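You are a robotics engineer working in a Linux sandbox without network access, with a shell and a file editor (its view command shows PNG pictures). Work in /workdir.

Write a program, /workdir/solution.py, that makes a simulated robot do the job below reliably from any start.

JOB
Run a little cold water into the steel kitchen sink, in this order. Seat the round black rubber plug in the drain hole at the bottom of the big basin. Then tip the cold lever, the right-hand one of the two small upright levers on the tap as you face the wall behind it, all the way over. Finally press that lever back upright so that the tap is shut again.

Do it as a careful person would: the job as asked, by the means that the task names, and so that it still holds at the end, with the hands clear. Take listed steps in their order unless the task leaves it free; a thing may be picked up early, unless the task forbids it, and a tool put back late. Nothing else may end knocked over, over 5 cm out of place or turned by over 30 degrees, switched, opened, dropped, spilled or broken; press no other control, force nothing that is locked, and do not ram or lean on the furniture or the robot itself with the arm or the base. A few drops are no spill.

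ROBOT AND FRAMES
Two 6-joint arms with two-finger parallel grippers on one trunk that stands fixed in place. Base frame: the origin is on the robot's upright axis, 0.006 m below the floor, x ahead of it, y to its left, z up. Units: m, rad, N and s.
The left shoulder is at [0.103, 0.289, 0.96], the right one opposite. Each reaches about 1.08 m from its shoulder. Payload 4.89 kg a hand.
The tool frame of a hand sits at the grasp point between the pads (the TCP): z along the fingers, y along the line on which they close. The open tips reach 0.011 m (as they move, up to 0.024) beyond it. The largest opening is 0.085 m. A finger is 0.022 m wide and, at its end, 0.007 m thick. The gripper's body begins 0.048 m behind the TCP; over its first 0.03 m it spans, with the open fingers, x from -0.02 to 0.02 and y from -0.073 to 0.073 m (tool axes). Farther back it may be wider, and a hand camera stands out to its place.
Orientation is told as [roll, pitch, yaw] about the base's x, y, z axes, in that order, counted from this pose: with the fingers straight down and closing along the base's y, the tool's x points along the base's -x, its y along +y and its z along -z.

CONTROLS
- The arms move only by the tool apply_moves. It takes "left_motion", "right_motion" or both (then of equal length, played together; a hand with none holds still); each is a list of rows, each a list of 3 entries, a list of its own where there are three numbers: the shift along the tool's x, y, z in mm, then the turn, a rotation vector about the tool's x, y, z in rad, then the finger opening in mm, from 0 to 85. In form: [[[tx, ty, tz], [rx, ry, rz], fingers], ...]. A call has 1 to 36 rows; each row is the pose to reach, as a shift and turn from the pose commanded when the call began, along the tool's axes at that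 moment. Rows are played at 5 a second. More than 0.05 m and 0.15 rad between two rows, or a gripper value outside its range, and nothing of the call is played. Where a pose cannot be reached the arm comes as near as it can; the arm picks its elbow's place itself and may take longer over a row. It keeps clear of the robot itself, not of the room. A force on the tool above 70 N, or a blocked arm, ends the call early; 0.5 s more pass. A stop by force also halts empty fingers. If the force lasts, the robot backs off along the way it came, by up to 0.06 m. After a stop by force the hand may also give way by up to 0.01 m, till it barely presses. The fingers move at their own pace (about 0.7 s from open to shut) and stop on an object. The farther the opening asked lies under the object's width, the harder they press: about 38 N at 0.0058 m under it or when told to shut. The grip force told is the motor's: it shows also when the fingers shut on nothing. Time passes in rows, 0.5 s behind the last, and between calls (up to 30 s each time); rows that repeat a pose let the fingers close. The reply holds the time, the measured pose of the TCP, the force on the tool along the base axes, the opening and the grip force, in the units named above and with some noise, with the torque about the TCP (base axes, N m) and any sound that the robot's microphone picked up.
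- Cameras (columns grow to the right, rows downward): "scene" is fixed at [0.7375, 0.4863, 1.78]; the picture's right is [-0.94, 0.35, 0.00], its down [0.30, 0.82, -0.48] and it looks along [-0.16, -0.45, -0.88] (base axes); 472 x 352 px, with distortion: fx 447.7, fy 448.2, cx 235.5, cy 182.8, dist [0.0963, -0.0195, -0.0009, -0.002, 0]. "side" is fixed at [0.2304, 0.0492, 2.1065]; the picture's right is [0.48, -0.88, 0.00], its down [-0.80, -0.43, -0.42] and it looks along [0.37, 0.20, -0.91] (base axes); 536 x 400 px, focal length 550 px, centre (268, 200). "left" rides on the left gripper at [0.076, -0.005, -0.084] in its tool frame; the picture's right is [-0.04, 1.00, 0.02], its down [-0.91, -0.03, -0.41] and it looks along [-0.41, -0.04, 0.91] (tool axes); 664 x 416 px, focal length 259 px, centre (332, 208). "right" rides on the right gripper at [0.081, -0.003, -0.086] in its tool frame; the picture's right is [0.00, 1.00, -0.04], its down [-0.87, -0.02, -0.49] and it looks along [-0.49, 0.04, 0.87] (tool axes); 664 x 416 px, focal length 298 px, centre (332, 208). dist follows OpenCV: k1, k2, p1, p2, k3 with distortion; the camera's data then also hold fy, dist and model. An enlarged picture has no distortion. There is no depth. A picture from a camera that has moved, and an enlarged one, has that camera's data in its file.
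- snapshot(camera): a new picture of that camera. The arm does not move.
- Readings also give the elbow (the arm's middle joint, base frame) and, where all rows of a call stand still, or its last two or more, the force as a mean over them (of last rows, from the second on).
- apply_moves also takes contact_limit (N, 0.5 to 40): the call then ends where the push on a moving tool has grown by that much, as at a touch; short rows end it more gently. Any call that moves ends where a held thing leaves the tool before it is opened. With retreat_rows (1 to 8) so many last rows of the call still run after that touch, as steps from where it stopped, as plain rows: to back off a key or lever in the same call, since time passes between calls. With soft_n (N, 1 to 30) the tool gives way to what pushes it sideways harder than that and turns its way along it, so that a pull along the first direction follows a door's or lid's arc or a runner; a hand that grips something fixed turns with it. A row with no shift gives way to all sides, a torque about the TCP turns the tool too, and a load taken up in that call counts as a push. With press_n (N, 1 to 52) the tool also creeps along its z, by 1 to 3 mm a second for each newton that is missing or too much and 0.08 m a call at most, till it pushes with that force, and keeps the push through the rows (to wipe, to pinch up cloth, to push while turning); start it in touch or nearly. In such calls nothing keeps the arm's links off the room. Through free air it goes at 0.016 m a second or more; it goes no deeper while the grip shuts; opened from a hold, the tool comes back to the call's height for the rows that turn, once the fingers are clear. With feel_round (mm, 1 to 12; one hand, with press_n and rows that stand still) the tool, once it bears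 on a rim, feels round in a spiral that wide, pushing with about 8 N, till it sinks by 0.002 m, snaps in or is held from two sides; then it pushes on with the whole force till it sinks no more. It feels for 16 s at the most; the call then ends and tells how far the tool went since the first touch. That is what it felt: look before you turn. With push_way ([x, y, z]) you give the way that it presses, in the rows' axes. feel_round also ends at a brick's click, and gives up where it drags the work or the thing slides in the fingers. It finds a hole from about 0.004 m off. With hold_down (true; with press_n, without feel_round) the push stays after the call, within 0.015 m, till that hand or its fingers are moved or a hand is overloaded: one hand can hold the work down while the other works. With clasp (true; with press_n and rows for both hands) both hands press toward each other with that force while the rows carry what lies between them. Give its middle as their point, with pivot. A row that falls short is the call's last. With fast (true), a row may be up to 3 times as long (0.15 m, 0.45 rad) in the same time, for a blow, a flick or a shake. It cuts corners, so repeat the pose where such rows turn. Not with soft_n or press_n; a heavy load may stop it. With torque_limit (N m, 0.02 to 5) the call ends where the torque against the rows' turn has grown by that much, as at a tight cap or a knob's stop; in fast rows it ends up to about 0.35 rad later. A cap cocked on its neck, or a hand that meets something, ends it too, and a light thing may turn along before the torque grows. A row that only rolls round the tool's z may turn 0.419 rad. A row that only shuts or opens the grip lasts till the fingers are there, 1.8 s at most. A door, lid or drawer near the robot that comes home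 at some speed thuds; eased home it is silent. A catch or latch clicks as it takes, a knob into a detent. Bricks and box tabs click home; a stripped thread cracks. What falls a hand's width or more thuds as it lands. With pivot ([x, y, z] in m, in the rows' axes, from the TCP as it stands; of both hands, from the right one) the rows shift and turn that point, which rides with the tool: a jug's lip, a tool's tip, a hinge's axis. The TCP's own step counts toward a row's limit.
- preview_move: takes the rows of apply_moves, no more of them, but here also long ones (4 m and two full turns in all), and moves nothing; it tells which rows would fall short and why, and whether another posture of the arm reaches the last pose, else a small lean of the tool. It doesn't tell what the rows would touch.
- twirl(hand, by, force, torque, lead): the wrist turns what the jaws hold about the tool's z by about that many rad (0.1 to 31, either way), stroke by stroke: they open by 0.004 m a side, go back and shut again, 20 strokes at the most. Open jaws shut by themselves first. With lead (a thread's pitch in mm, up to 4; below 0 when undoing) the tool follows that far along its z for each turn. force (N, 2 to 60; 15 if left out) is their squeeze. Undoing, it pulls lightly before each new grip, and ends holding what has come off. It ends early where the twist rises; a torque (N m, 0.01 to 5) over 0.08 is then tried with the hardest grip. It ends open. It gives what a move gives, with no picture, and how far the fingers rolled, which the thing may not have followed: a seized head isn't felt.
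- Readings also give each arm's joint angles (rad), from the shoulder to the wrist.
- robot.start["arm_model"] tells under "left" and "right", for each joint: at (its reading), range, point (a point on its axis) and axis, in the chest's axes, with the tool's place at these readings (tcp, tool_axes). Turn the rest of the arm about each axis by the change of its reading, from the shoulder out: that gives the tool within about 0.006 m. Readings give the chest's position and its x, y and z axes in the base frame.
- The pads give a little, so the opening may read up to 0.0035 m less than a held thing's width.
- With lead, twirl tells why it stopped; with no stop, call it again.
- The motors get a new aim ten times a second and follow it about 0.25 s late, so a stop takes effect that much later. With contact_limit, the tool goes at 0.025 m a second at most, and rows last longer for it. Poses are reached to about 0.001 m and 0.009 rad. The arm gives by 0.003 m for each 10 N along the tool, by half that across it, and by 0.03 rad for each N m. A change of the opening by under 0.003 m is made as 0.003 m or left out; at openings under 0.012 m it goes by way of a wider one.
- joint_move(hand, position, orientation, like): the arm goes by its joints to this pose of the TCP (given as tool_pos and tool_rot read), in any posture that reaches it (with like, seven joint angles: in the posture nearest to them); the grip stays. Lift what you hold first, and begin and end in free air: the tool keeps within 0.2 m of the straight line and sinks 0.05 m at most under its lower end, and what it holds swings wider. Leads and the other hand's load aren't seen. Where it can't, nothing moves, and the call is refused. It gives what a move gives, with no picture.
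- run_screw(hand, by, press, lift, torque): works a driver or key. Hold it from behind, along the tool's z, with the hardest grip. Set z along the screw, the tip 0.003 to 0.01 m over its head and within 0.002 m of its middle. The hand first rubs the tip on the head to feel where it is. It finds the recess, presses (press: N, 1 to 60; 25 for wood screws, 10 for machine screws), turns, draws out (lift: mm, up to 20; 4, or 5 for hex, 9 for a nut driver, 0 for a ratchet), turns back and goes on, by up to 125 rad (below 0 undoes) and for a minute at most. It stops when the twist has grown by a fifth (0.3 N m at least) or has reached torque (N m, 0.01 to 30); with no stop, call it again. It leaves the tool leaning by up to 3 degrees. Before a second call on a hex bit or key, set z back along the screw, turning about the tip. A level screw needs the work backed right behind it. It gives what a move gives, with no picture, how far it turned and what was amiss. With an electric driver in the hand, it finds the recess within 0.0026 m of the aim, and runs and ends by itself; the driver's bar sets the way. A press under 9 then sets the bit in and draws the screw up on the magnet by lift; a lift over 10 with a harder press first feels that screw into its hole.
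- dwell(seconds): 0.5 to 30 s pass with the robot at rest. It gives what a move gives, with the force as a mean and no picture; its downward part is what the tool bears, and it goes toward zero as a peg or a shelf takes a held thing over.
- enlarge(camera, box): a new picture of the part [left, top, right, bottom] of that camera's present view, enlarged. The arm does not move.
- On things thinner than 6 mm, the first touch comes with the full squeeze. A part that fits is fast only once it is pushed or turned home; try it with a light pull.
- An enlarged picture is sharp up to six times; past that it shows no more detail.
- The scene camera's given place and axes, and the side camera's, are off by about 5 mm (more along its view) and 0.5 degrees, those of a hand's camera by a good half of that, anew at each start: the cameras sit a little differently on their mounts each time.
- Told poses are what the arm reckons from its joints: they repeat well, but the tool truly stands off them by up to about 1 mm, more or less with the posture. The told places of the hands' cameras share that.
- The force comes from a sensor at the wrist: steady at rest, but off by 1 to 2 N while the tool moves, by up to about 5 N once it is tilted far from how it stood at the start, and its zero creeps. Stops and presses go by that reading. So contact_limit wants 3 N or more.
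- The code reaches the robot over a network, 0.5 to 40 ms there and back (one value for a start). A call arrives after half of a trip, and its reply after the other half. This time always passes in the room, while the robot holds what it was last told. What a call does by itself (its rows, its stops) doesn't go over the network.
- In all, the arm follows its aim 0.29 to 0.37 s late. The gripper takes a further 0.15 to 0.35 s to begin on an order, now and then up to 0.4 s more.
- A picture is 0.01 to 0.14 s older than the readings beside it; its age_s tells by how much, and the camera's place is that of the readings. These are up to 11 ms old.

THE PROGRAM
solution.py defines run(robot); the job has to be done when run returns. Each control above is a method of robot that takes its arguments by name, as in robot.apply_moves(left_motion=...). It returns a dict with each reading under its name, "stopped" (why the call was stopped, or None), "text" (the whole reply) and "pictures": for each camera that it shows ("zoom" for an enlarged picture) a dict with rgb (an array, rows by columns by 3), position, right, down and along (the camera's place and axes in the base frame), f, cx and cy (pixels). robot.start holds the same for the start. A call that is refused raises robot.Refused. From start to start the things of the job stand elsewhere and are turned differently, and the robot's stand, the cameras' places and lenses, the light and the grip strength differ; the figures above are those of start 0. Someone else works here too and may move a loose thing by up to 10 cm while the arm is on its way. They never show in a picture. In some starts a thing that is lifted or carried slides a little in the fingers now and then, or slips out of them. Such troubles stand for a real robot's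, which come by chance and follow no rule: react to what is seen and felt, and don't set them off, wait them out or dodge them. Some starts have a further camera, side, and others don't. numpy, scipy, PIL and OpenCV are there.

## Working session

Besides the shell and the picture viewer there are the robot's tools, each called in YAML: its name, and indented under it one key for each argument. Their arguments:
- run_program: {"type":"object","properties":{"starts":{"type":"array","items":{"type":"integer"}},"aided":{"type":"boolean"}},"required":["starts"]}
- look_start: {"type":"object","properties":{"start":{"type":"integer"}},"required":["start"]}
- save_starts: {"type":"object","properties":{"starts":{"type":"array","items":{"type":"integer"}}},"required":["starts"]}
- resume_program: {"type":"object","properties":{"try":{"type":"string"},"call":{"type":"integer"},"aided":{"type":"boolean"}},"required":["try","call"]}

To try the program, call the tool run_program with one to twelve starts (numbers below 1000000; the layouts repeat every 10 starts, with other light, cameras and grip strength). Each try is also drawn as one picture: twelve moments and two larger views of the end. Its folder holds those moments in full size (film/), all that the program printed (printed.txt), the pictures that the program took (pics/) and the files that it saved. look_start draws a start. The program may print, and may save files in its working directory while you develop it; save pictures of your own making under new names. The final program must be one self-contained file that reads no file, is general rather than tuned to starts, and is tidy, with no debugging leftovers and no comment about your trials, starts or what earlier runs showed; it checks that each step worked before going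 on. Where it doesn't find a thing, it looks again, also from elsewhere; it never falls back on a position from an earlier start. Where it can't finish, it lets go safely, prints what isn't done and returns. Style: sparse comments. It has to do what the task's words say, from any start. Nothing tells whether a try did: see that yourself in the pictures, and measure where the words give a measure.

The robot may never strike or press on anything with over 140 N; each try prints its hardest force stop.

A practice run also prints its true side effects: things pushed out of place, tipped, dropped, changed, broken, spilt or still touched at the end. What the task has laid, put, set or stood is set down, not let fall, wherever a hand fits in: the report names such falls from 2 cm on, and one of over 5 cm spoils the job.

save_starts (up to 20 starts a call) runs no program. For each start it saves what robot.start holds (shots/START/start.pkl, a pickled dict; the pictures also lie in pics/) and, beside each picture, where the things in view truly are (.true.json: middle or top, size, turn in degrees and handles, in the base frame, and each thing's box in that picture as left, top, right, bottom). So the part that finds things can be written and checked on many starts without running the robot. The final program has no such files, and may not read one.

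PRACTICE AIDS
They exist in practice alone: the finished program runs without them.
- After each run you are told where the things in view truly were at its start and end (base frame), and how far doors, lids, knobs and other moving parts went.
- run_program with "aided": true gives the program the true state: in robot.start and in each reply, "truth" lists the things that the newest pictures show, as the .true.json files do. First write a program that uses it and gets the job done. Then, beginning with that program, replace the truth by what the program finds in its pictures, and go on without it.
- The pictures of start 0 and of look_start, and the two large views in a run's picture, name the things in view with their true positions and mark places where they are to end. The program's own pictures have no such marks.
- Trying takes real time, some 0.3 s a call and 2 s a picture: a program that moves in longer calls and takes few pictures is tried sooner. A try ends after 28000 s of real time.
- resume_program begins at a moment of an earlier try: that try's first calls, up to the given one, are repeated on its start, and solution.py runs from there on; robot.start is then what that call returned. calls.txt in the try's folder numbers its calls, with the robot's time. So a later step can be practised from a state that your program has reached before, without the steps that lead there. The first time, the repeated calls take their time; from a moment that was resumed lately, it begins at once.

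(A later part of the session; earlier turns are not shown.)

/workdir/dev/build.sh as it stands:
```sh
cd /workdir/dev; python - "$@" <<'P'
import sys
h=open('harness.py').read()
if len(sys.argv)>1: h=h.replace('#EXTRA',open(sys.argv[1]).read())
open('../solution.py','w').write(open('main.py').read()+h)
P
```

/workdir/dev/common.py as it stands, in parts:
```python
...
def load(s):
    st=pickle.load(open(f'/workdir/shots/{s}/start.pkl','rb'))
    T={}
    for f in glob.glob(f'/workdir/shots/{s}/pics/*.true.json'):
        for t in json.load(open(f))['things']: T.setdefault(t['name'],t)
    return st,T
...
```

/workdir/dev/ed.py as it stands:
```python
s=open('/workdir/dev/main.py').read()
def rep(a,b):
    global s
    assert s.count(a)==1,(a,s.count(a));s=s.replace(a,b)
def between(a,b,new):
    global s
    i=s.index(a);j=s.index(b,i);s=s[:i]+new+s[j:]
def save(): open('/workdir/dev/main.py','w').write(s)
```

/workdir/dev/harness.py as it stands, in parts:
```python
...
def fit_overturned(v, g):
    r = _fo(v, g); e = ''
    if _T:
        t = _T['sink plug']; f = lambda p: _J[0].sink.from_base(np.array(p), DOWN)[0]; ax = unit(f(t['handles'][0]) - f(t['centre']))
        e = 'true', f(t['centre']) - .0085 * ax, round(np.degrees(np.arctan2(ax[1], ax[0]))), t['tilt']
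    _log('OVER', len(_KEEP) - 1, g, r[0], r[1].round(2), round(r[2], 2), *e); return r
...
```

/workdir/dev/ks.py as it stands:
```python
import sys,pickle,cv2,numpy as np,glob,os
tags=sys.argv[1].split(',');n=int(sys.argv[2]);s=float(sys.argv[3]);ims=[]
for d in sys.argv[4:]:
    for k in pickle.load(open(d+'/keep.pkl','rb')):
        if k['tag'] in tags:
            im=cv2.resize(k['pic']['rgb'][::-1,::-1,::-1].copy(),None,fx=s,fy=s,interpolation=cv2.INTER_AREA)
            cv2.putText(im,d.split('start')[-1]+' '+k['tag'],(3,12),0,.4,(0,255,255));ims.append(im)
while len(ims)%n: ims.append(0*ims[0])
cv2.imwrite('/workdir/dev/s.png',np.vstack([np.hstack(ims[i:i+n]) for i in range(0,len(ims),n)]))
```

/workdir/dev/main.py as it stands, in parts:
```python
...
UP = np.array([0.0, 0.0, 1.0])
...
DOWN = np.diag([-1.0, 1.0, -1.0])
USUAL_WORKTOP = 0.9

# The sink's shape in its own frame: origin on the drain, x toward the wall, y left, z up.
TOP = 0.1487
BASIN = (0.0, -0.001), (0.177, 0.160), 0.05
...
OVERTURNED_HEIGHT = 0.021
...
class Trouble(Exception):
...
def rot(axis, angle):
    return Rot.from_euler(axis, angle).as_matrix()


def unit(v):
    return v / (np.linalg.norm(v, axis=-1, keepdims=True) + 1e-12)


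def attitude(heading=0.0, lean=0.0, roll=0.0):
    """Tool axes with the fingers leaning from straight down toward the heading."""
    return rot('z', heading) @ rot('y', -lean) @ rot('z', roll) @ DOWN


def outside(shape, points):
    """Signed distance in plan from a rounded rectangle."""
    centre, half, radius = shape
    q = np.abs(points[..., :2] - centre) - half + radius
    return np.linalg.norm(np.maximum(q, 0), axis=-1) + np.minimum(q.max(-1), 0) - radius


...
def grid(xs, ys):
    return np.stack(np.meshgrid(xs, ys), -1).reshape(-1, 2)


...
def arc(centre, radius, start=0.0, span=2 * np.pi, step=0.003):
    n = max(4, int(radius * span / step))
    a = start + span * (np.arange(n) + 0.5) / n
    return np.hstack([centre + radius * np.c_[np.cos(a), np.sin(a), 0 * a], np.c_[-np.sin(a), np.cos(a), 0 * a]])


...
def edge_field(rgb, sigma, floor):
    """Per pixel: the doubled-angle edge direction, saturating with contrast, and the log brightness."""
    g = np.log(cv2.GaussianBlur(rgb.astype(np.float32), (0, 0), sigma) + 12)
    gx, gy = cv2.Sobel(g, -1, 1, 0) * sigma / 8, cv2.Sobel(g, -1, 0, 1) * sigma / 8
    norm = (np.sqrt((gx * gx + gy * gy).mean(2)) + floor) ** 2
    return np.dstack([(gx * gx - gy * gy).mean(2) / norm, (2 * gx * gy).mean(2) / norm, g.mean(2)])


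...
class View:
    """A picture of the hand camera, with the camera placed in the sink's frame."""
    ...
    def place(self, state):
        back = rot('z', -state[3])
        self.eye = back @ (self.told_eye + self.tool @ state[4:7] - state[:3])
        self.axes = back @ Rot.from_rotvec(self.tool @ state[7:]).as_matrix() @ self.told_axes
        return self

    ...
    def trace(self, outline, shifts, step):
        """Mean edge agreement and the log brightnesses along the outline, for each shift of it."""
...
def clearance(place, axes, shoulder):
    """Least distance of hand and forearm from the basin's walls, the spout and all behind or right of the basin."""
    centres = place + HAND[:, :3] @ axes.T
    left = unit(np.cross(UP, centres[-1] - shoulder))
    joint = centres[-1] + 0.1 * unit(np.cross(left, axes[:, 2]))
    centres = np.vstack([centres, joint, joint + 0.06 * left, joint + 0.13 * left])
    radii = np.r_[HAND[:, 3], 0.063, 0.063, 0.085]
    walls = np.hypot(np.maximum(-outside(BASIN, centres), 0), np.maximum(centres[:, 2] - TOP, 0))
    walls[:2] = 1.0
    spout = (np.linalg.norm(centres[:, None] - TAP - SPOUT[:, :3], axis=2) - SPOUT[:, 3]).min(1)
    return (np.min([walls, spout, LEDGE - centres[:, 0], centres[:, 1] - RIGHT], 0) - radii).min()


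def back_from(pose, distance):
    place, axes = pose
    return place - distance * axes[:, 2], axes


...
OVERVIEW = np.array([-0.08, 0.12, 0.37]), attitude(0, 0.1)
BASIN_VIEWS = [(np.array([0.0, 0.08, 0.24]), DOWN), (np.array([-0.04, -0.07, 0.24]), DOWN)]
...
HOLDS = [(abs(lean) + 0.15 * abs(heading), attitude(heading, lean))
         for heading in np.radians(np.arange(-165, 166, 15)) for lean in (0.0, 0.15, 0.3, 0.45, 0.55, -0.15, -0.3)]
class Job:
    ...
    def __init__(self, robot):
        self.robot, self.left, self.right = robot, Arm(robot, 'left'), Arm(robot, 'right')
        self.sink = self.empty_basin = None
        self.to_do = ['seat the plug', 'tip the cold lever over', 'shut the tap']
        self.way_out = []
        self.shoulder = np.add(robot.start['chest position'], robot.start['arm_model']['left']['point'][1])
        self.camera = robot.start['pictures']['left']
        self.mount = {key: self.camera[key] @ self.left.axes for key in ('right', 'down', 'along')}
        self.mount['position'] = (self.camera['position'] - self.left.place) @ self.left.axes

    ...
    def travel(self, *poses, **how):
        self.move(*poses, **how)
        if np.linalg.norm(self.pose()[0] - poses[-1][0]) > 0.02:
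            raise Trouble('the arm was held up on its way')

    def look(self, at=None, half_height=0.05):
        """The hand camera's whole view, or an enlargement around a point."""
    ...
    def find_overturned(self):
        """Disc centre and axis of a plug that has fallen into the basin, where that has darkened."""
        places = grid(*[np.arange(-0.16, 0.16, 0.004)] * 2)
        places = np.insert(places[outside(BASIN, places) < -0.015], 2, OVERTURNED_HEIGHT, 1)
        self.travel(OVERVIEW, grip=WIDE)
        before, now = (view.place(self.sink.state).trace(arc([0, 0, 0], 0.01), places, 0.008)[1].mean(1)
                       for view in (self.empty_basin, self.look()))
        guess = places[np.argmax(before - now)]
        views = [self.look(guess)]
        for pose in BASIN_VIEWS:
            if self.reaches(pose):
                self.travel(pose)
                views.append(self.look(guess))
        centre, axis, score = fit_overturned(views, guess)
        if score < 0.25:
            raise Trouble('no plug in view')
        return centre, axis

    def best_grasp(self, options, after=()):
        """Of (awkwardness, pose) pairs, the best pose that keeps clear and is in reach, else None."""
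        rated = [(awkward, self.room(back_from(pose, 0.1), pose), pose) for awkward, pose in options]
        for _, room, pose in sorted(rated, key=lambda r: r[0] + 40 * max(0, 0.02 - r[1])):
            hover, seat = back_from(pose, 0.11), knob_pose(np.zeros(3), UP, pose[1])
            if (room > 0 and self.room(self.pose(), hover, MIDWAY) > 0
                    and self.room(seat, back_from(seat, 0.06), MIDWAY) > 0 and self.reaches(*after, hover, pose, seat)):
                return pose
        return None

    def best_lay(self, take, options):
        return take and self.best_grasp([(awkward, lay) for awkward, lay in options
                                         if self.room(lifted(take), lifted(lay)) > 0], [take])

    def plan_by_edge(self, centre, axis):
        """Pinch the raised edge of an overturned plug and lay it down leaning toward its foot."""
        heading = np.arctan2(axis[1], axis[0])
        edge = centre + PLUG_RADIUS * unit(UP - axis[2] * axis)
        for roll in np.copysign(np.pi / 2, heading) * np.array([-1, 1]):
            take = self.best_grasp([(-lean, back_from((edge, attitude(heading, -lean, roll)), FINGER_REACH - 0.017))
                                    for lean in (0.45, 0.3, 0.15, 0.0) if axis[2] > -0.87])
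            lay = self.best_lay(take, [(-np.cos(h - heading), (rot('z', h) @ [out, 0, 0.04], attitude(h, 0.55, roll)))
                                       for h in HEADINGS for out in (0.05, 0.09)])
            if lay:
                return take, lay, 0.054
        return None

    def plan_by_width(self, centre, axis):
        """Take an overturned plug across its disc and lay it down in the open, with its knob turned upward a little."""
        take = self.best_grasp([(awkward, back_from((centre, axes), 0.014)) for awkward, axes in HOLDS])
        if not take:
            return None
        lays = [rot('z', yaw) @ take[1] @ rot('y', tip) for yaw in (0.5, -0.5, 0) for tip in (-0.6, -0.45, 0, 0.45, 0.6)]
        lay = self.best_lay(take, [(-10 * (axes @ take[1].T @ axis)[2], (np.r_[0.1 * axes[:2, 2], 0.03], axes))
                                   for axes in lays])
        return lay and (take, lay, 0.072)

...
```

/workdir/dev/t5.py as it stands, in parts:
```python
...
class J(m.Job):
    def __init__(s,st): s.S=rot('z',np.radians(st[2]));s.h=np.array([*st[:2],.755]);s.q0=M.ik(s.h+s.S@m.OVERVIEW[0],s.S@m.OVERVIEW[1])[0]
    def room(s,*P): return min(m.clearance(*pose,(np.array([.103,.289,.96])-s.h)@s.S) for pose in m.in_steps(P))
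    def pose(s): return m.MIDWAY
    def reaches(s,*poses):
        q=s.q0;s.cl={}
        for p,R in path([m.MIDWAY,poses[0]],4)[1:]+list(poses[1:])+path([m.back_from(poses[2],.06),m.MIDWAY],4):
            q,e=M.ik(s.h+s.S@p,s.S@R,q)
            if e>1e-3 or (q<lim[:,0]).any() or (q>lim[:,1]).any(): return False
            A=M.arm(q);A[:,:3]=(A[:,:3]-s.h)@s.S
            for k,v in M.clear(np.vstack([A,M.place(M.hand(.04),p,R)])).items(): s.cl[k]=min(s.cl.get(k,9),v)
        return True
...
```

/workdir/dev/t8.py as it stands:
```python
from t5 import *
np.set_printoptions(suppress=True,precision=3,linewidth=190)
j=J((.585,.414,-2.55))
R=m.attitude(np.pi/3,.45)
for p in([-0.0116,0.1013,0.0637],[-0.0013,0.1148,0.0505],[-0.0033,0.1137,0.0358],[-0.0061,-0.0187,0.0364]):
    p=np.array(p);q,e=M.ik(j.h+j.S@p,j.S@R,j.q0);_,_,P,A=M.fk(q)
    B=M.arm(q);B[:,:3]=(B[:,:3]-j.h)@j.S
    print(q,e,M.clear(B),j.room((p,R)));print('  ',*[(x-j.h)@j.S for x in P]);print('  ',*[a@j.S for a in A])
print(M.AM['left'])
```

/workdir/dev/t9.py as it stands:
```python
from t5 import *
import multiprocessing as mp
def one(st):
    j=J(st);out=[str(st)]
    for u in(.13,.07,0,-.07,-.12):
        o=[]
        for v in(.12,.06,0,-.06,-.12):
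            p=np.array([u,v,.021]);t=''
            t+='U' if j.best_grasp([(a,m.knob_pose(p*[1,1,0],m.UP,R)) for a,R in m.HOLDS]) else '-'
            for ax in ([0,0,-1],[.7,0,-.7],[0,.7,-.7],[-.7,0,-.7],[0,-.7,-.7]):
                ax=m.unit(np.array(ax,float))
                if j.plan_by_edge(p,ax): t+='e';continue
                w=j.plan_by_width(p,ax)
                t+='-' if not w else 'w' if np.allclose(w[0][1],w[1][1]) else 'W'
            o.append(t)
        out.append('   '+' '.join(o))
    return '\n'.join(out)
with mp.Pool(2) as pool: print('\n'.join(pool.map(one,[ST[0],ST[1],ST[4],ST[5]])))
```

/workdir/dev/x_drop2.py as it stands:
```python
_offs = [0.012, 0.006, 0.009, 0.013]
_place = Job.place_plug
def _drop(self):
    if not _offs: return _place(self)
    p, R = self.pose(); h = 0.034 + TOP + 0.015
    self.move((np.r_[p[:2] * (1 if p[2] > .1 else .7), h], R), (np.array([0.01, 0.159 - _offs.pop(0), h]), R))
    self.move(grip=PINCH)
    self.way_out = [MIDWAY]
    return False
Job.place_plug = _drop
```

run_program:
  starts: [89,46,84,97,88]
  aided: true

```text
start 89: the program ran to its end; ended at 139 s after 115 calls; force stops 0; side effects: none; picture: runs/022_start89/film.png
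truly, at the start (base frame, m): sink plug middle [0.52, 0.681, 0.902], turned -81.0 degrees; kitchen plug hole top [0.585, 0.414, 0.755], turned -93.0 degrees; cold tap lever middle [0.82, 0.524, 0.965], turned to 0.0 degrees (shut 0.0, open 75.0); microwave door middle [0.562, -0.059, 1.308], turned to 0.0 degrees (shut 0.0, open 96.0); back plate knob middle [0.362, 0.948, 0.867], turned to 0.0 degrees (shut 0.0, open 210.0)
truly, at the end (base frame, m): sink plug middle [0.586, 0.416, 0.767], turned -154.0 degrees; kitchen plug hole top [0.585, 0.414, 0.755], turned -93.0 degrees; cold tap lever middle [0.82, 0.524, 0.965], turned to -0.0 degrees (shut 0.0, open 75.0); kitchen tap spout middle [0.779, 0.515, 1.135], turned to -0.0 degrees (shut -35.0, open 20.0); microwave door middle [0.562, -0.059, 1.308], turned to 0.0 degrees (shut 0.0, open 96.0); hot tap lever middle [0.823, 0.589, 0.965], turned to 0.0 degrees (shut 0.0, open 75.0); sponge middle [0.852, 0.345, 0.932]; dish brush middle [0.823, 0.235, 1.036], turned -97.0 degrees; dish cloth middle [0.896, 0.544, 0.918], its own corners [[0.827, 0.632, 0.911], [0.834, 0.457, 0.908], [0.943, 0.454, 0.926], [0.949, 0.634, 0.926]], 55% lying open
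truly, parts that move: cold tap lever turns from 0 (shut) to 75 (open) degrees: 0 at the start, 0 to 75 on the way, -0 at the end; microwave door turns from 0 (shut) to 96 (open) degrees: 0 at the start, 0 to 0 on the way, 0 at the end; back plate knob turns from 0 (shut) to 210 (open) degrees: 0 at the start, 0 to 0 on the way, 0 at the end; kitchen tap spout turns from -35 (shut) to 20 (open) degrees: 0 at the start, 0 to 0 on the way, -0 at the end; hot tap lever turns from 0 (shut) to 75 (open) degrees: 0 at the start, 0 to 0 on the way, 0 at the end; sink cupboard door turns from 0 (shut) to 105 (open) degrees: 0 at the start, 0 to 0 on the way, 0 at the end; front plate knob turns from 0 (shut) to 210 (open) degrees: 0 at the start, 0 to 0 on the way, 0 at the end

start 46: the program ran to its end; ended at 360 s after 366 calls; force stops 0; side effects: sink plug was dropped, not set down; picture: runs/022_start46/film.png
truly, at the start (base frame, m): sink plug middle [0.604, 1.076, 0.904], turned 167.0 degrees; kitchen plug hole top [0.588, 0.812, 0.756], turned -83.0 degrees; cold tap lever middle [0.801, 0.958, 0.967], turned to 0.0 degrees (shut 0.0, open 75.0); microwave timer knob middle [0.643, 0.132, 1.275], turned to 0.0 degrees (shut 0.0, open 300.0); microwave power knob middle [0.643, 0.132, 1.35], turned to 180.0 degrees (shut 0.0, open 180.0); microwave door middle [0.642, 0.342, 1.309], turned to 0.0 degrees (shut 0.0, open 96.0)
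truly, at the end (base frame, m): sink plug middle [0.62, 0.807, 0.769], turned 132.0 degrees; kitchen plug hole top [0.588, 0.812, 0.756], turned -83.0 degrees; cold tap lever middle [0.801, 0.958, 0.967], turned to 0.0 degrees (shut 0.0, open 75.0); sponge middle [0.862, 0.787, 0.934]; microwave timer knob middle [0.643, 0.132, 1.275], turned to 0.0 degrees (shut 0.0, open 300.0); hot tap lever middle [0.794, 1.023, 0.967], turned to 0.0 degrees (shut 0.0, open 75.0); microwave power knob middle [0.643, 0.132, 1.35], turned to 180.0 degrees (shut 0.0, open 180.0); kitchen tap spout middle [0.763, 0.944, 1.136], turned to 0.0 degrees (shut -35.0, open 20.0); dish cloth middle [0.873, 0.991, 0.92], its own corners [[0.791, 1.066, 0.912], [0.826, 0.895, 0.91], [0.934, 0.909, 0.927], [0.911, 1.088, 0.928]], 55% lying open; dish brush middle [0.922, 0.711, 1.038], turned -95.0 degrees; microwave door middle [0.642, 0.342, 1.309], turned to 0.0 degrees (shut 0.0, open 96.0); kitchen roll holder middle [0.818, 0.531, 0.737], turned -89.0 degrees
truly, parts that move: cold tap lever turns from 0 (shut) to 75 (open) degrees: 0 at the start, 0 to 0 on the way, 0 at the end; microwave timer knob turns from 0 (shut) to 300 (open) degrees: 0 at the start, 0 to 0 on the way, 0 at the end; microwave power knob turns from 0 (shut) to 180 (open) degrees: 180 at the start, 180 to 180 on the way, 180 at the end; microwave door turns from 0 (shut) to 96 (open) degrees: 0 at the start, 0 to 0 on the way, 0 at the end; kitchen tap spout turns from -35 (shut) to 20 (open) degrees: 0 at the start, 0 to 0 on the way, 0 at the end; hot tap lever turns from 0 (shut) to 75 (open) degrees: 0 at the start, 0 to 0 on the way, 0 at the end; sink cupboard door turns from 0 (shut) to 105 (open) degrees: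 0 at the start, 0 to 0 on the way, 0 at the end
Not done: seat the plug, tip the cold lever over, shut the tap (the arm was held up on its way).

start 84: the program ran to its end; ended at 55 s after 70 calls; force stops 0; side effects: sink plug tipped; sink plug was dropped, not set down; picture: runs/022_start84/film.png
truly, at the start (base frame, m): sink plug middle [0.826, 0.739, 0.896], turned 54.0 degrees; kitchen plug hole top [0.743, 0.485, 0.748], turned -94.0 degrees; cold tap lever middle [0.981, 0.588, 0.958], turned to 0.0 degrees (shut 0.0, open 75.0); microwave door middle [0.707, 0.013, 1.301], turned to 0.0 degrees (shut 0.0, open 96.0); microwave timer knob middle [0.668, -0.193, 1.267], turned to 0.0 degrees (shut 0.0, open 300.0); microwave power knob middle [0.668, -0.193, 1.342], turned to 180.0 degrees (shut 0.0, open 180.0)
truly, at the end (base frame, m): sink plug middle [0.749, 0.436, 0.762], turned -53.0 degrees; kitchen plug hole top [0.743, 0.485, 0.748], turned -94.0 degrees; cold tap lever middle [0.981, 0.588, 0.958], turned to 0.0 degrees (shut 0.0, open 75.0); kitchen tap spout middle [0.94, 0.581, 1.128], turned to 0.0 degrees (shut -35.0, open 20.0); hot tap lever middle [0.985, 0.653, 0.958], turned to 0.0 degrees (shut 0.0, open 75.0); microwave door middle [0.707, 0.013, 1.301], turned to 0.0 degrees (shut 0.0, open 96.0); microwave timer knob middle [0.668, -0.193, 1.267], turned to 0.0 degrees (shut 0.0, open 300.0); dish brush middle [0.944, 0.308, 1.03], turned -133.0 degrees; sponge middle [1.008, 0.408, 0.926]; microwave power knob middle [0.668, -0.193, 1.342], turned to 180.0 degrees (shut 0.0, open 180.0); dish cloth middle [1.057, 0.606, 0.912], its own corners [[0.991, 0.695, 0.904], [0.993, 0.521, 0.902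], [1.102, 0.515, 0.919], [1.113, 0.695, 0.92]], 55% lying open
truly, parts that move: cold tap lever turns from 0 (shut) to 75 (open) degrees: 0 at the start, 0 to 0 on the way, 0 at the end; microwave door turns from 0 (shut) to 96 (open) degrees: 0 at the start, 0 to 0 on the way, 0 at the end; microwave timer knob turns from 0 (shut) to 300 (open) degrees: 0 at the start, 0 to 0 on the way, 0 at the end; microwave power knob turns from 0 (shut) to 180 (open) degrees: 180 at the start, 180 to 180 on the way, 180 at the end; kitchen tap spout turns from -35 (shut) to 20 (open) degrees: 0 at the start, 0 to 0 on the way, 0 at the end; hot tap lever turns from 0 (shut) to 75 (open) degrees: 0 at the start, 0 to 0 on the way, 0 at the end; sink cupboard door turns from 0 (shut) to 105 (open) degrees: 0 at the start, 0 to 0 on the way, 0 at the end
Not done: seat the plug, tip the cold lever over, shut the tap (no plug in view).

start 97: the program ran to its end; ended at 228 s after 218 calls; force stops 0; side effects: sink plug was dropped, not set down; picture: runs/022_start97/film.png
truly, at the start (base frame, m): sink plug middle [0.702, 0.148, 0.896], turned -83.0 degrees; kitchen plug hole top [0.642, -0.112, 0.749], turned -92.0 degrees; cold tap lever middle [0.876, -0.001, 0.959], turned to 0.0 degrees (shut 0.0, open 75.0); back plate knob middle [0.416, 0.421, 0.861], turned to 0.0 degrees (shut 0.0, open 210.0); kitchen tap spout middle [0.836, -0.01, 1.129], turned to 0.0 degrees (shut -35.0, open 20.0); front plate knob middle [0.419, 0.5, 0.862], turned to 0.0 degrees (shut 0.0, open 210.0); dish brush middle [0.885, -0.285, 1.03], turned -86.0 degrees; hot tap lever middle [0.879, 0.064, 0.959], turned to 0.0 degrees (shut 0.0, open 75.0)
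truly, at the end (base frame, m): sink plug middle [0.643, -0.111, 0.761], turned 41.0 degrees; kitchen plug hole top [0.642, -0.112, 0.749], turned -92.0 degrees; cold tap lever middle [0.876, -0.001, 0.959], turned to -0.0 degrees (shut 0.0, open 75.0); kitchen tap spout middle [0.836, -0.01, 1.129], turned to 0.0 degrees (shut -35.0, open 20.0); hot tap lever middle [0.879, 0.064, 0.959], turned to 0.0 degrees (shut 0.0, open 75.0); sponge middle [0.909, -0.18, 0.926]; dish brush middle [0.885, -0.285, 1.03], turned -86.0 degrees; dish cloth middle [0.952, 0.02, 0.912], its own corners [[0.883, 0.107, 0.905], [0.891, -0.067, 0.902], [1.0, -0.07, 0.92], [1.005, 0.11, 0.921]], 55% lying open
truly, parts that move: cold tap lever turns from 0 (shut) to 75 (open) degrees: 0 at the start, 0 to 75 on the way, -0 at the end; back plate knob turns from 0 (shut) to 210 (open) degrees: 0 at the start, 0 to 0 on the way, 0 at the end; kitchen tap spout turns from -35 (shut) to 20 (open) degrees: 0 at the start, 0 to 0 on the way, 0 at the end; front plate knob turns from 0 (shut) to 210 (open) degrees: 0 at the start, 0 to 0 on the way, 0 at the end; hot tap lever turns from 0 (shut) to 75 (open) degrees: 0 at the start, 0 to 0 on the way, 0 at the end; sink cupboard door turns from 0 (shut) to 105 (open) degrees: 0 at the start, 0 to 0 on the way, 0 at the end

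start 88: the program ran to its end; ended at 216 s after 205 calls; force stops 0; side effects: sink plug was dropped, not set down; picture: runs/022_start88/film.png
truly, at the start (base frame, m): sink plug middle [0.685, 0.123, 0.901], turned -73.0 degrees; kitchen plug hole top [0.651, -0.122, 0.753], turned -97.0 degrees; cold tap lever middle [0.893, -0.03, 0.964], turned to 0.0 degrees (shut 0.0, open 75.0); back plate knob middle [0.469, 0.428, 0.866], turned to 0.0 degrees (shut 0.0, open 210.0); microwave door middle [0.591, -0.591, 1.306], turned to 0.0 degrees (shut 0.0, open 96.0); front plate knob middle [0.479, 0.506, 0.867], turned to 0.0 degrees (shut 0.0, open 210.0); kitchen tap spout middle [0.852, -0.035, 1.133], turned to 0.0 degrees (shut -35.0, open 20.0); dish brush middle [0.92, -0.317, 1.035], turned -98.0 degrees
truly, at the end (base frame, m): sink plug middle [0.651, -0.121, 0.766], turned -82.0 degrees; kitchen plug hole top [0.651, -0.122, 0.753], turned -97.0 degrees; cold tap lever middle [0.893, -0.03, 0.964], turned to -0.0 degrees (shut 0.0, open 75.0); kitchen tap spout middle [0.852, -0.035, 1.133], turned to 0.0 degrees (shut -35.0, open 20.0); hot tap lever middle [0.901, 0.034, 0.964], turned to 0.0 degrees (shut 0.0, open 75.0); microwave door middle [0.591, -0.591, 1.306], turned to 0.0 degrees (shut 0.0, open 96.0); sponge middle [0.911, -0.211, 0.931]; dish cloth middle [0.97, -0.016, 0.917], its own corners [[0.909, 0.077, 0.909], [0.903, -0.098, 0.907], [1.011, -0.109, 0.924], [1.03, 0.07, 0.925]], 55% lying open; dish brush middle [0.92, -0.317, 1.035], turned -98.0 degrees
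truly, parts that move: cold tap lever turns from 0 (shut) to 75 (open) degrees: 0 at the start, 0 to 75 on the way, -0 at the end; back plate knob turns from 0 (shut) to 210 (open) degrees: 0 at the start, 0 to 0 on the way, 0 at the end; microwave door turns from 0 (shut) to 96 (open) degrees: 0 at the start, 0 to 0 on the way, 0 at the end; front plate knob turns from 0 (shut) to 210 (open) degrees: 0 at the start, 0 to 0 on the way, 0 at the end; kitchen tap spout turns from -35 (shut) to 20 (open) degrees: 0 at the start, 0 to 0 on the way, 0 at the end; hot tap lever turns from 0 (shut) to 75 (open) degrees: 0 at the start, 0 to 0 on the way, 0 at the end; sink cupboard door turns from 0 (shut) to 105 (open) degrees: 0 at the start, 0 to 0 on the way, 0 at the end
```

```bash
cd /workdir && grep -c -E "leant|hardest press" runs/022*/log.txt; for s in 46 84; do echo == $s; grep -E "OVER|STEP (pick|place|plug)" runs/022_start$s/log.txt | cut -c1-170; done; grep -E "OVER|STEP grasp|right_plug|reach" runs/022_start46/log.txt | grep -v PREVIEW | tail -32 | cut -c1-230; tail -5 runs/022_start46/log.txt | cut -c1-280; cd dev;  python ks.py find_overturned 4 0.5 ../runs/022_start84
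```

```text
runs/022_start46/log.txt:0
runs/022_start84/log.txt:0
runs/022_start88/log.txt:0
runs/022_start89/log.txt:0
runs/022_start97/log.txt:0
== 46
STEP pick_plug True 
OVER 28 [ 0.004 -0.096  0.021] [ 0.0093 -0.1078  0.0184] [ 0.01 -0.72 -0.7 ] 0.69 true [ 0.0082 -0.1076  0.0196] -87 135
OVER 47 [ 0.032 -0.012  0.021] [ 0.0295 -0.0163  0.0199] [ 0.21 -0.67 -0.71] 0.72 true [ 0.028  -0.0174  0.0195] -58 135
STEP pick_plug True 
STEP pick_plug True 
OVER 74 [-0.076 -0.088  0.021] [-0.0802 -0.0857  0.0189] [ 0.69 -0.1  -0.71] 0.69 true [-0.0799 -0.0861  0.0197] -7 135
OVER 93 [ 0.048 -0.052  0.021] [ 0.0537 -0.0569  0.0185] [ 0.41  0.6  -0.69] 0.78 true [ 0.0544 -0.0559  0.02  ] 61 135
STEP pick_plug True 
OVER 116 [0.008 0.076 0.021] [0.0109 0.0752 0.0192] [-0.03  0.72 -0.7 ] 0.79 true [0.0106 0.0755 0.0196] 93 135
OVER 135 [-0.02   0.02   0.021] [-0.0165  0.0064  0.0188] [-0.69  0.2  -0.69] 0.56 true [-0.0176  0.0073  0.0196] 164 135
== 84
STEP pick_plug True 
OVER 28 [-0.16  -0.116  0.021] [-0.1803 -0.1338  0.0284] [-0.18 -0.36 -0.91] 0.08 true [ 0.0098 -0.0552  0.0202] 94 135
  240.0 right_plug l [ 0.0434 -0.0246  0.0738] F [0.8, 0.2, -0.3] 0.0072  
  242.5 right_plug l [ 0.0431 -0.0251  0.0599] F [1.1, -0.2, 1.1] 0.0072 stopped in row 10 (left hand): the force on the tool changed by as much as  
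  244.0 right_plug l [ 0.0432 -0.0251  0.0599] F [1.3, -0.5, 0.4] 0.0545  
  246.5 right_plug l [ 0.0076 -0.0045  0.1278] F [0.4, -0.2, -0.4] 0.0545  
STEP grasp (array([ 0.,  0., -1.]), array([-1.,  0.,  0.]), np.float64(0.051))
OVER 116 [0.008 0.076 0.021] [0.0109 0.0752 0.0192] [-0.03  0.72 -0.7 ] 0.79 true [0.0106 0.0755 0.0196] 93 135
STEP grasp None
STEP grasp None
STEP grasp (array([ 0.,  0., -1.]), array([-0.71, -0.71,  0.  ]), np.float64(0.024))
STEP grasp (array([ 0.,  0., -1.]), array([-0.28, -0.96,  0.  ]), np.float64(0.042))
  295.4 right_plug l [0.0117 0.0749 0.1344] F [0.1, -0.3, 0.0] 0.0724  
  296.5 right_plug l [0.0114 0.0744 0.0692] F [0.5, -0.1, 0.8] 0.0724  
  299.0 right_plug l [0.0112 0.0744 0.0342] F [0.1, 0.4, 0.7] 0.0724  
  300.9 right_plug l [0.0119 0.0752 0.0387] F [-0.6, -0.3, 4.5] 0.0268 stopped in row 1 (left hand): the held thing left the tool; the commanded p 
  302.9 right_plug l [-0.0001 -0.0003  0.0681] F [0.6, 0.5, -0.3] 0.0068  
  305.4 right_plug l [ 0.0003 -0.0002  0.0539] F [0.4, 0.1, 1.1] 0.0068 stopped in row 10 (left hand): the force on the tool changed by as much as  
  307.1 right_plug l [ 0.0004 -0.0004  0.0536] F [-0.2, 0.4, 0.3] 0.0724  
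  309.4 right_plug l [ 0.0007 -0.0002  0.1334] F [0.9, 0.3, 0.0] 0.0724  
OVER 135 [-0.02   0.02   0.021] [-0.0165  0.0064  0.0188] [-0.69  0.2  -0.69] 0.56 true [-0.0176  0.0073  0.0196] 164 135
STEP grasp (array([ 0.28, -0.08, -0.96]), array([-0.27, -0.96,  0.  ]), np.float64(0.031))
STEP grasp (array([ 0.45, -0.26, -0.85]), array([ 0.5 ,  0.87, -0.  ]), np.float64(0.003))
  340.2 right_plug l [-0.0638  0.0201  0.1381] F [0.6, 0.0, 0.2] 0.0545  
  341.3 right_plug l [-0.0452  0.0152  0.0759] F [0.3, 0.0, 0.5] 0.0545  
  343.8 right_plug l [-0.0353  0.0127  0.0425] F [0.8, -0.1, 0.3] 0.0545  
  345.5 right_plug l [-0.0358  0.0138  0.0493] F [-1.5, -0.4, 13.4] 0.0116  
  351.0 right_plug l [ 0.035  -0.0207  0.072 ] F [0.5, -0.7, -0.2] 0.0068  ['left hand out of reach, approached as far as the arm can: row 24 (row 24: joint 6 at its end (1 is at the shoulder); short by 0.007 m and 0.157 rad)']
  352.4 right_plug l [ 0.0338 -0.0193  0.0696] F [1.0, -0.4, -0.2] 0.0068  ['left hand out of reach, approached as far as the arm can: row 3 (row 3: joint 6 at its end (1 is at the shoulder); short by 0.004 m and 0.035 rad)']
  353.9 right_plug l [ 0.0337 -0.0195  0.0696] F [0.6, -0.1, 0.3] 0.0536  
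  356.3 right_plug l [0.0006 0.0042 0.1385] F [1.0, -0.2, -0.9] 0.0536  
  357.4 seat_plug l [-0.0029  0.0077  0.1435] F [1.4, 0.2, -0.5] 0.0536  ['left hand out of reach, approached as far as the arm can: row 2 (row 2: joint 6 at its end (1 is at the shoulder); short by 0.009 m and 0.175 rad)']
  359.1 find_overturned l [-0.0042  0.0087  0.1445] F [0.8, -0.4, -0.2] 0.0853  ['left hand out of reach, approached as far as the arm can: row 1 (row 1: joint 6 at its end (1 is at the shoulder); short by 0.013 m and 0.122 rad)']
  360.0 withdraw l [-0.0048  0.0096  0.1447] F [1.0, -0.3, -0.5] 0.0853  ['left hand out of reach, approached as far as the arm can: row 1 (row 1: joint 6 at its end (1 is at the shoulder); short by 0.007 m and 0.122 rad)']
  PREVIEW find_plug left hand would fall short: row 1 (row 1: joint 6 at its end (1 is at the shoulder); short by 0.129 m and 2.321 rad; another posture of the arm reache
  PREVIEW find_plug left hand would fall short: row 1 (row 1: joint 6 at its end (1 is at the shoulder); short by 0.275 m and 2.234 rad; another posture of the arm reache
  359.1 find_overturned l [-0.0042  0.0087  0.1445] F [0.8, -0.4, -0.2] 0.0853  ['left hand out of reach, approached as far as the arm can: row 1 (row 1: joint 6 at its end (1 is at the shoulder); short by 0.013 m and 0.122 rad)']
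  360.0 withdraw l [-0.0048  0.0096  0.1447] F [1.0, -0.3, -0.5] 0.0853  ['left hand out of reach, approached as far as the arm can: row 1 (row 1: joint 6 at its end (1 is at the shoulder); short by 0.007 m and 0.122 rad)']
END ['seat the plug', 'tip the cold lever over', 'shut the tap'] [ 0.5883  0.8118  0.7563  0.1173  0.0024 -0.0033 -0.0014  0.0048 -0.0002  0.0022]
```

View /workdir/dev/s.png

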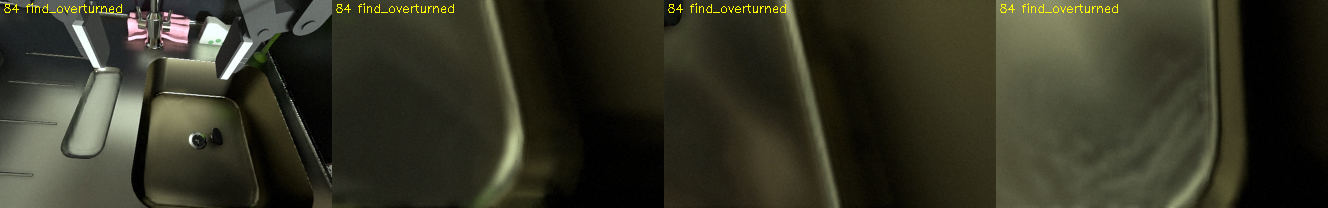

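```bash
cd /workdir/dev && python - <<'P'
from ed import *
rep("""    left = unit(np.cross(UP, centres[-1] - shoulder))
    joint = centres[-1] + 0.1 * unit(np.cross(left, axes[:, 2]))
""","""    left = np.cross(UP, centres[-1] - shoulder)
    left = rot('z', np.arcsin(min(1, 0.134 / np.linalg.norm(left)))) @ unit(left)
    inward = unit(np.cross(left, axes[:, 2]))
    if inward @ axes[:, 0] < -0.93:  # the wrist's roll is near its end
        return -1.0
    joint = centres[-1] + 0.1 * inward
""")
rep("robot.start['arm_model']['left']['point'][1])","robot.start['arm_model']['left']['point'][0])")
between("        before, now = (view","    def best_grasp",'''        before, now = (view.place(self.sink.state).trace(arc([0, 0, 0], 0.01), places, 0.008)[1]
                       for view in (self.empty_basin, self.look()))
        darkened = (before - now).mean(1) * (np.minimum(before, now).min(1) > np.log(BLACK))
        for _ in range(3):
            guess, views = places[darkened.argmax()], []
            for pose in (OVERVIEW, *BASIN_VIEWS):
                if pose is OVERVIEW or self.reaches(pose):
                    self.travel(pose)
                    views.append(self.look(guess))
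            centre, axis, score = fit_overturned(views, guess)
            if score > 0.3:
                return centre, axis
            darkened[np.linalg.norm(places - guess, axis=1) < 0.03] = -1
        raise Trouble('no plug in view')

''')
rep("(0, 0), sigma) + 12)","(0, 0), sigma) + BLACK)")
rep("USUAL_WORKTOP = 0.9\n","USUAL_WORKTOP = 0.9\nBLACK = 12\n")
rep("""        take = self.best_grasp([(awkward, back_from((centre, axes), 0.014)) for awkward, axes in HOLDS])
""","""        take = self.best_grasp([(awkward + 5 * (axis @ axes[:, 1]) ** 2, back_from((centre, axes), 0.014))
                                for awkward, axes in HOLDS])
""")
save()
P
sed -i 's/np.array(\[.103,.289,.96\])/np.array([.06,.42,.96])/' t5.py; python t9.py; python t8.py | grep tap
cat > d10.py <<'P'
from d2 import *
np.set_printoptions(suppress=True,precision=2,linewidth=190)
places = grid(*[np.arange(-0.16, 0.16, 0.004)] * 2)
places = np.insert(places[outside(BASIN, places) < -0.015], 2, OVERTURNED_HEIGHT, 1)
o=[]
for d in sorted(glob.glob('../runs/01[78]*')+glob.glob('../runs/02*')):
    K=pickle.load(open(d+'/keep.pkl','rb'));e=[k for k in K if k['tag']=='survey'][0]
    for i,k in enumerate(K):
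        if k['tag']=='find_overturned' and k['pic']['f']<330:
            t=k['T']['sink plug'];st=k['state'];c=rot('z',-st[3])@(np.array(t['centre'])-st[:3])
            b,n=(View(x['pic'],x['axes'],st).trace(arc([0,0,0],.01),places,.008)[1] for x in(e,k))
            dk=(b-n).mean(1)*(np.minimum(b,n).min(1)>np.log(BLACK));far=np.linalg.norm((places-c)[:,:2],axis=1)>.05
            o.append((round(1000*np.linalg.norm((places[dk.argmax()]-c)[:2])),round(float(dk.max()),2),round(float(dk[far].max()),2)))
print(o)
P
python d10.py
```

```text
(0.64, -0.06, 5)
   UWwwWW UWWweW UWWweW UWWWeW ------
   UWwWWW UWWWee UWWeee UWWeeW UWWeWW
   UWwWWe UWeeee UWeeee UWeeee UWWeWW
   UWWWWe UWeeee UWeeee UWeeee UWWeWW
   ------ UWeWWw UWeWWw UWeWWw UWWWww
(0.66, -0.2, -7)
   UWwwWW UWWwWW UWWWeW ------ ------
   UWwWWW UWWWWW UWWWeW UWWeeW UWWWWW
   UWwWWW UWeWWe UWeeee UWWeeW UWWeWW
   UWwWWW UWeWWe UWeeee UWWeee UWWeWW
   ------ UWeWWw UWeWWw UWWWWw UWWWww
(0.75, -0.134, -7)
   UWwwWW UWWWWW ------ ------ ------
   UWwwWW UWWWWW UWWWeW UWWWWW ------
   UWwWWW UWeWWe UWeWee UWWWeW UWWWWW
   UWwWWW UWeWWe UWeWee UWWWee UWWWWW
   ------ UWeWWW UWeWWW UWWWWW UWWWWW
(0.58, 0.41, -3)
   ------ UWWWWW UWWWeW UWWWeW UWWWWW
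   UWWWWW UWWWWe UWWWee UWWWee UWWWWW
   UWWWWe UWeWWe UWeWee UWWWee UWWWWW
   UWWWwe UWeWWe UWeWee UWWWee UWWWWW
   UWWWwW UWeWWW UWeWWW UWWWWW UWWWWW
[-0.31   0.407  2.259  3.022  1.852  0.642] 3.9992177318880413e-13 {'tap': 0.162, 'counter': 0.045, 'shelf': 0.143, 'wall': 0.384, 'stuff': 0.275} 0.015818232866103246
[-0.33   0.46   2.23   3.051  1.845  0.622] 1.0987436754459492e-12 {'tap': 0.154, 'counter': 0.033, 'shelf': 0.151, 'wall': 0.374, 'stuff': 0.263} 0.0021140828412744145
[-0.329  0.497  2.238  3.096  1.845  0.623] 1.5653801156991128e-11 {'tap': 0.162, 'counter': 0.018, 'shelf': 0.15, 'wall': 0.376, 'stuff': 0.263} -0.012569630450605315
[-0.046  0.475  2.232  2.977  1.934  0.907] 9.51804037480066e-10 {'tap': 0.217, 'counter': 0.027, 'shelf': 0.052, 'wall': 0.379, 'stuff': 0.236} -0.002764504427278408
[(7, 1.55, 0.13), (10, 1.13, 0.17), (12, 0.71, 0.09), (4, 1.32, 0.06), (9, 1.21, 0.12), (3, 1.64, 0.22), (22, 0.77, 0.18), (22, 0.64, 0.11), (9, 0.91, 0.13), (14, 1.59, 0.17), (3, 1.33, 0.02), (5, 1.43, 0.09), (7, 0.88, 0.1), (20, 1.37, 0.29), (5, 1.09, 0.2), (8, 1.38, 0.15), (13, 1.31, 0.03), (15, 0.81, 0.1), (14, 1.48, 0.05), (7, 1.01, -0.04), (7, 1.57, 0.09), (22, 0.73, 0.11), (17, 0.98, 0.1), (16, 1.5, 0.33), (16, 1.52, 0.36), (12, 0.8, 0.04), (7, 1.44, 0.46), (7, 1.43, 0.26), (10, 1.01, 0.13), (17, 1.11, 0.24), (8, 1.33, 0.18), (18, 0.71, 0.09), (11, 1.18, 0.1), (2, 0.72, 0.11), (9, 1.26, 0.09), (6, 1.45, 0.12), (12, 0.88, 0.05), (10, 1.15, 0.3), (7, 1.47, 0.06), (5, 1.31, 0.1), (9, 1.7, 0.17), (5, 1.44, 0.18)]
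```

```bash
cd /workdir/dev && python - <<'P'
from ed import *
between("            lay = self.best_lay(take, [(-np.cos","            if lay:",'''            lay = self.best_lay(take, [(-np.cos(h - heading) - 10 * lean,
                                        (rot('z', h) @ [out, 0, 0.044], attitude(h, lean, roll)))
                                       for h in HEADINGS for out in (0.05, 0.09) for lean in (0.55, 0.45)])
''')
rep("for yaw in (0.5, -0.5, 0) for tip","for yaw in (1, -1, 0.3) for tip")
save()
P
python t9.py; sh build.sh x_drop2.py
```

```text
(0.64, -0.06, 5)
   UWWWWW UWWWeW UWWWeW UWWWeW ------
   UWWWWW UWWWee UWWeee UWWeeW UWWeWW
   UWWWWe UWeeee UWeeee UWeeee UWWeWW
   UWWWWe UWeeee UWeeee UWeeee UWWeWW
   ------ UWeWWW UWeWWW UWeWWW UWWWWW
(0.66, -0.2, -7)
   UWWWWW UWWWeW UWWWeW ------ ------
   UWWWWW UWWWeW UWWeeW UWWeeW UWWWWW
   UWWWWW UWeeee UWeeee UWWeeW UWWeWW
   UWWWWW UWeeee UWeeee UWeeee UWWeWW
   ------ UWeWWW UWeWWW UWeWWW UWWWWW
(0.75, -0.134, -7)
   UWWWWW UWWWeW ----e- ------ ------
   UWWWWW UWWWeW UWWeeW UWWeeW ------
   UWWWWW UWeeee UWeeee UWWeeW UWWeWW
   UWWWWW UWeeee UWeeee UWeeee UWWeWW
   ------ UWeWWW UWeWWW UWeWWW UWWWWW
(0.58, 0.41, -3)
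   ------ UWWWeW UWWWeW UWWWeW UWWWWW
   UWWWWW UWWWee UWWeee UWeeee UWWeWW
   UWWWWe UWeeee UWeeee UWeeee UWWeWW
   UWWWWe UWeeee UWeeee UWeeee UWWeWW
   UWWWWW UWeWWW UWeWWW UWeWWW UWWWWW
```

run_program:
  starts: [46,84,139,77]
  aided: true

```text
start 46: the program ran to its end; ended at 185 s after 161 calls; force stops 0; side effects: sink plug was dropped, not set down; picture: runs/023_start46/film.png
truly, at the start (base frame, m): sink plug middle [0.604, 1.076, 0.904], turned 167.0 degrees; kitchen plug hole top [0.588, 0.812, 0.756], turned -83.0 degrees; cold tap lever middle [0.801, 0.958, 0.967], turned to 0.0 degrees (shut 0.0, open 75.0); microwave timer knob middle [0.643, 0.132, 1.275], turned to 0.0 degrees (shut 0.0, open 300.0); microwave power knob middle [0.643, 0.132, 1.35], turned to 180.0 degrees (shut 0.0, open 180.0); microwave door middle [0.642, 0.342, 1.309], turned to 0.0 degrees (shut 0.0, open 96.0)
truly, at the end (base frame, m): sink plug middle [0.587, 0.813, 0.769], turned 124.0 degrees; kitchen plug hole top [0.588, 0.812, 0.756], turned -83.0 degrees; cold tap lever middle [0.801, 0.958, 0.967], turned to -0.0 degrees (shut 0.0, open 75.0); kitchen tap spout middle [0.763, 0.944, 1.136], turned to 0.0 degrees (shut -35.0, open 20.0); microwave timer knob middle [0.643, 0.132, 1.275], turned to 0.0 degrees (shut 0.0, open 300.0); microwave power knob middle [0.643, 0.132, 1.35], turned to 180.0 degrees (shut 0.0, open 180.0); hot tap lever middle [0.794, 1.023, 0.967], turned to 0.0 degrees (shut 0.0, open 75.0); sponge middle [0.862, 0.787, 0.934]; dish cloth middle [0.873, 0.991, 0.92], its own corners [[0.791, 1.066, 0.912], [0.826, 0.895, 0.91], [0.934, 0.909, 0.927], [0.911, 1.088, 0.928]], 55% lying open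; microwave door middle [0.642, 0.342, 1.309], turned to 0.0 degrees (shut 0.0, open 96.0); dish brush middle [0.922, 0.711, 1.038], turned -95.0 degrees
truly, parts that move: cold tap lever turns from 0 (shut) to 75 (open) degrees: 0 at the start, 0 to 75 on the way, -0 at the end; microwave timer knob turns from 0 (shut) to 300 (open) degrees: 0 at the start, 0 to 0 on the way, 0 at the end; microwave power knob turns from 0 (shut) to 180 (open) degrees: 180 at the start, 180 to 180 on the way, 180 at the end; microwave door turns from 0 (shut) to 96 (open) degrees: 0 at the start, 0 to 0 on the way, 0 at the end; kitchen tap spout turns from -35 (shut) to 20 (open) degrees: 0 at the start, 0 to 0 on the way, 0 at the end; hot tap lever turns from 0 (shut) to 75 (open) degrees: 0 at the start, 0 to 0 on the way, 0 at the end; sink cupboard door turns from 0 (shut) to 105 (open) degrees: 0 at the start, 0 to 0 on the way, 0 at the end

start 84: the program ran to its end; ended at 176 s after 161 calls; force stops 0; side effects: sink plug was dropped, not set down; picture: runs/023_start84/film.png
truly, at the start (base frame, m): sink plug middle [0.826, 0.739, 0.896], turned 54.0 degrees; kitchen plug hole top [0.743, 0.485, 0.748], turned -94.0 degrees; cold tap lever middle [0.981, 0.588, 0.958], turned to 0.0 degrees (shut 0.0, open 75.0); microwave door middle [0.707, 0.013, 1.301], turned to 0.0 degrees (shut 0.0, open 96.0); microwave timer knob middle [0.668, -0.193, 1.267], turned to 0.0 degrees (shut 0.0, open 300.0); microwave power knob middle [0.668, -0.193, 1.342], turned to 180.0 degrees (shut 0.0, open 180.0)
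truly, at the end (base frame, m): sink plug middle [0.744, 0.485, 0.761], turned 56.0 degrees; kitchen plug hole top [0.743, 0.485, 0.748], turned -94.0 degrees; cold tap lever middle [0.981, 0.588, 0.958], turned to -0.0 degrees (shut 0.0, open 75.0); kitchen tap spout middle [0.94, 0.581, 1.128], turned to 0.0 degrees (shut -35.0, open 20.0); hot tap lever middle [0.985, 0.653, 0.958], turned to 0.0 degrees (shut 0.0, open 75.0); microwave door middle [0.707, 0.013, 1.301], turned to 0.0 degrees (shut 0.0, open 96.0); microwave timer knob middle [0.668, -0.193, 1.267], turned to 0.0 degrees (shut 0.0, open 300.0); dish brush middle [0.944, 0.308, 1.03], turned -133.0 degrees; sponge middle [1.008, 0.408, 0.926]; microwave power knob middle [0.668, -0.193, 1.342], turned to 180.0 degrees (shut 0.0, open 180.0); dish cloth middle [1.057, 0.606, 0.912], its own corners [[0.991, 0.695, 0.904], [0.993, 0.521, 0.902], [1.102, 0.515, 0.919], [1.113, 0.695, 0.92]], 55% lying open
truly, parts that move: cold tap lever turns from 0 (shut) to 75 (open) degrees: 0 at the start, 0 to 75 on the way, -0 at the end; microwave door turns from 0 (shut) to 96 (open) degrees: 0 at the start, 0 to 0 on the way, 0 at the end; microwave timer knob turns from 0 (shut) to 300 (open) degrees: 0 at the start, 0 to 0 on the way, 0 at the end; microwave power knob turns from 0 (shut) to 180 (open) degrees: 180 at the start, 180 to 180 on the way, 180 at the end; kitchen tap spout turns from -35 (shut) to 20 (open) degrees: 0 at the start, 0 to 0 on the way, 0 at the end; hot tap lever turns from 0 (shut) to 75 (open) degrees: 0 at the start, 0 to 0 on the way, 0 at the end; sink cupboard door turns from 0 (shut) to 105 (open) degrees: 0 at the start, 0 to 0 on the way, 0 at the end

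start 139: the program ran to its end; ended at 301 s after 299 calls; force stops 0; side effects: sink plug was dropped, not set down; picture: runs/023_start139/film.png
truly, at the start (base frame, m): sink plug middle [0.52, 0.681, 0.89], turned -81.0 degrees; kitchen plug hole top [0.585, 0.414, 0.743], turned -93.0 degrees; cold tap lever middle [0.82, 0.524, 0.953], turned to 0.0 degrees (shut 0.0, open 75.0); microwave door middle [0.562, -0.059, 1.296], turned to 0.0 degrees (shut 0.0, open 96.0); back plate knob middle [0.362, 0.948, 0.855], turned to 0.0 degrees (shut 0.0, open 210.0); front plate knob middle [0.366, 1.027, 0.856], turned to 0.0 degrees (shut 0.0, open 210.0)
truly, at the end (base frame, m): sink plug middle [0.586, 0.415, 0.755], turned -131.0 degrees; kitchen plug hole top [0.585, 0.414, 0.743], turned -93.0 degrees; cold tap lever middle [0.82, 0.524, 0.953], turned to -0.0 degrees (shut 0.0, open 75.0); kitchen tap spout middle [0.779, 0.515, 1.123], turned to 0.0 degrees (shut -35.0, open 20.0); microwave door middle [0.562, -0.059, 1.296], turned to 0.0 degrees (shut 0.0, open 96.0); hot tap lever middle [0.823, 0.589, 0.953], turned to 0.0 degrees (shut 0.0, open 75.0); sponge middle [0.852, 0.345, 0.92]; dish brush middle [0.823, 0.235, 1.024], turned -97.0 degrees; dish cloth middle [0.896, 0.544, 0.906], its own corners [[0.827, 0.632, 0.899], [0.834, 0.457, 0.896], [0.943, 0.454, 0.914], [0.949, 0.634, 0.914]], 55% lying open
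truly, parts that move: cold tap lever turns from 0 (shut) to 75 (open) degrees: 0 at the start, 0 to 75 on the way, -0 at the end; microwave door turns from 0 (shut) to 96 (open) degrees: 0 at the start, 0 to 0 on the way, 0 at the end; back plate knob turns from 0 (shut) to 210 (open) degrees: 0 at the start, 0 to 0 on the way, 0 at the end; front plate knob turns from 0 (shut) to 210 (open) degrees: 0 at the start, 0 to 0 on the way, 0 at the end; kitchen tap spout turns from -35 (shut) to 20 (open) degrees: 0 at the start, 0 to 0 on the way, 0 at the end; hot tap lever turns from 0 (shut) to 75 (open) degrees: 0 at the start, 0 to 0 on the way, 0 at the end; sink cupboard door turns from 0 (shut) to 105 (open) degrees: 0 at the start, 0 to 0 on the way, 0 at the end

start 77: the program ran to its end; ended at 217 s after 208 calls; force stops 0; side effects: sink plug was dropped, not set down; picture: runs/023_start77/film.png
truly, at the start (base frame, m): sink plug middle [0.917, 0.54, 0.896], turned -83.0 degrees; kitchen plug hole top [0.857, 0.28, 0.748], turned -92.0 degrees; cold tap lever middle [1.091, 0.391, 0.959], turned to 0.0 degrees (shut 0.0, open 75.0); back plate knob middle [0.632, 0.813, 0.861], turned to 0.0 degrees (shut 0.0, open 210.0)
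truly, at the end (base frame, m): sink plug middle [0.858, 0.281, 0.761], turned -88.0 degrees; kitchen plug hole top [0.857, 0.28, 0.748], turned -92.0 degrees; cold tap lever middle [1.091, 0.391, 0.959], turned to -0.0 degrees (shut 0.0, open 75.0); kitchen tap spout middle [1.051, 0.382, 1.128], turned to -0.0 degrees (shut -35.0, open 20.0); hot tap lever middle [1.094, 0.456, 0.959], turned to 0.0 degrees (shut 0.0, open 75.0); sponge middle [1.124, 0.212, 0.926]; dish cloth middle [1.167, 0.412, 0.912], its own corners [[1.098, 0.499, 0.904], [1.106, 0.325, 0.902], [1.215, 0.322, 0.919], [1.22, 0.502, 0.92]], 55% lying open; dish brush middle [1.1, 0.107, 1.03], turned -86.0 degrees
truly, parts that move: cold tap lever turns from 0 (shut) to 75 (open) degrees: 0 at the start, 0 to 75 on the way, -0 at the end; back plate knob turns from 0 (shut) to 210 (open) degrees: 0 at the start, 0 to 0 on the way, 0 at the end; kitchen tap spout turns from -35 (shut) to 20 (open) degrees: 0 at the start, 0 to 0 on the way, -0 at the end; hot tap lever turns from 0 (shut) to 75 (open) degrees: 0 at the start, 0 to 0 on the way, 0 at the end; sink cupboard door turns from 0 (shut) to 105 (open) degrees: 0 at the start, 0 to 0 on the way, 0 at the end
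```

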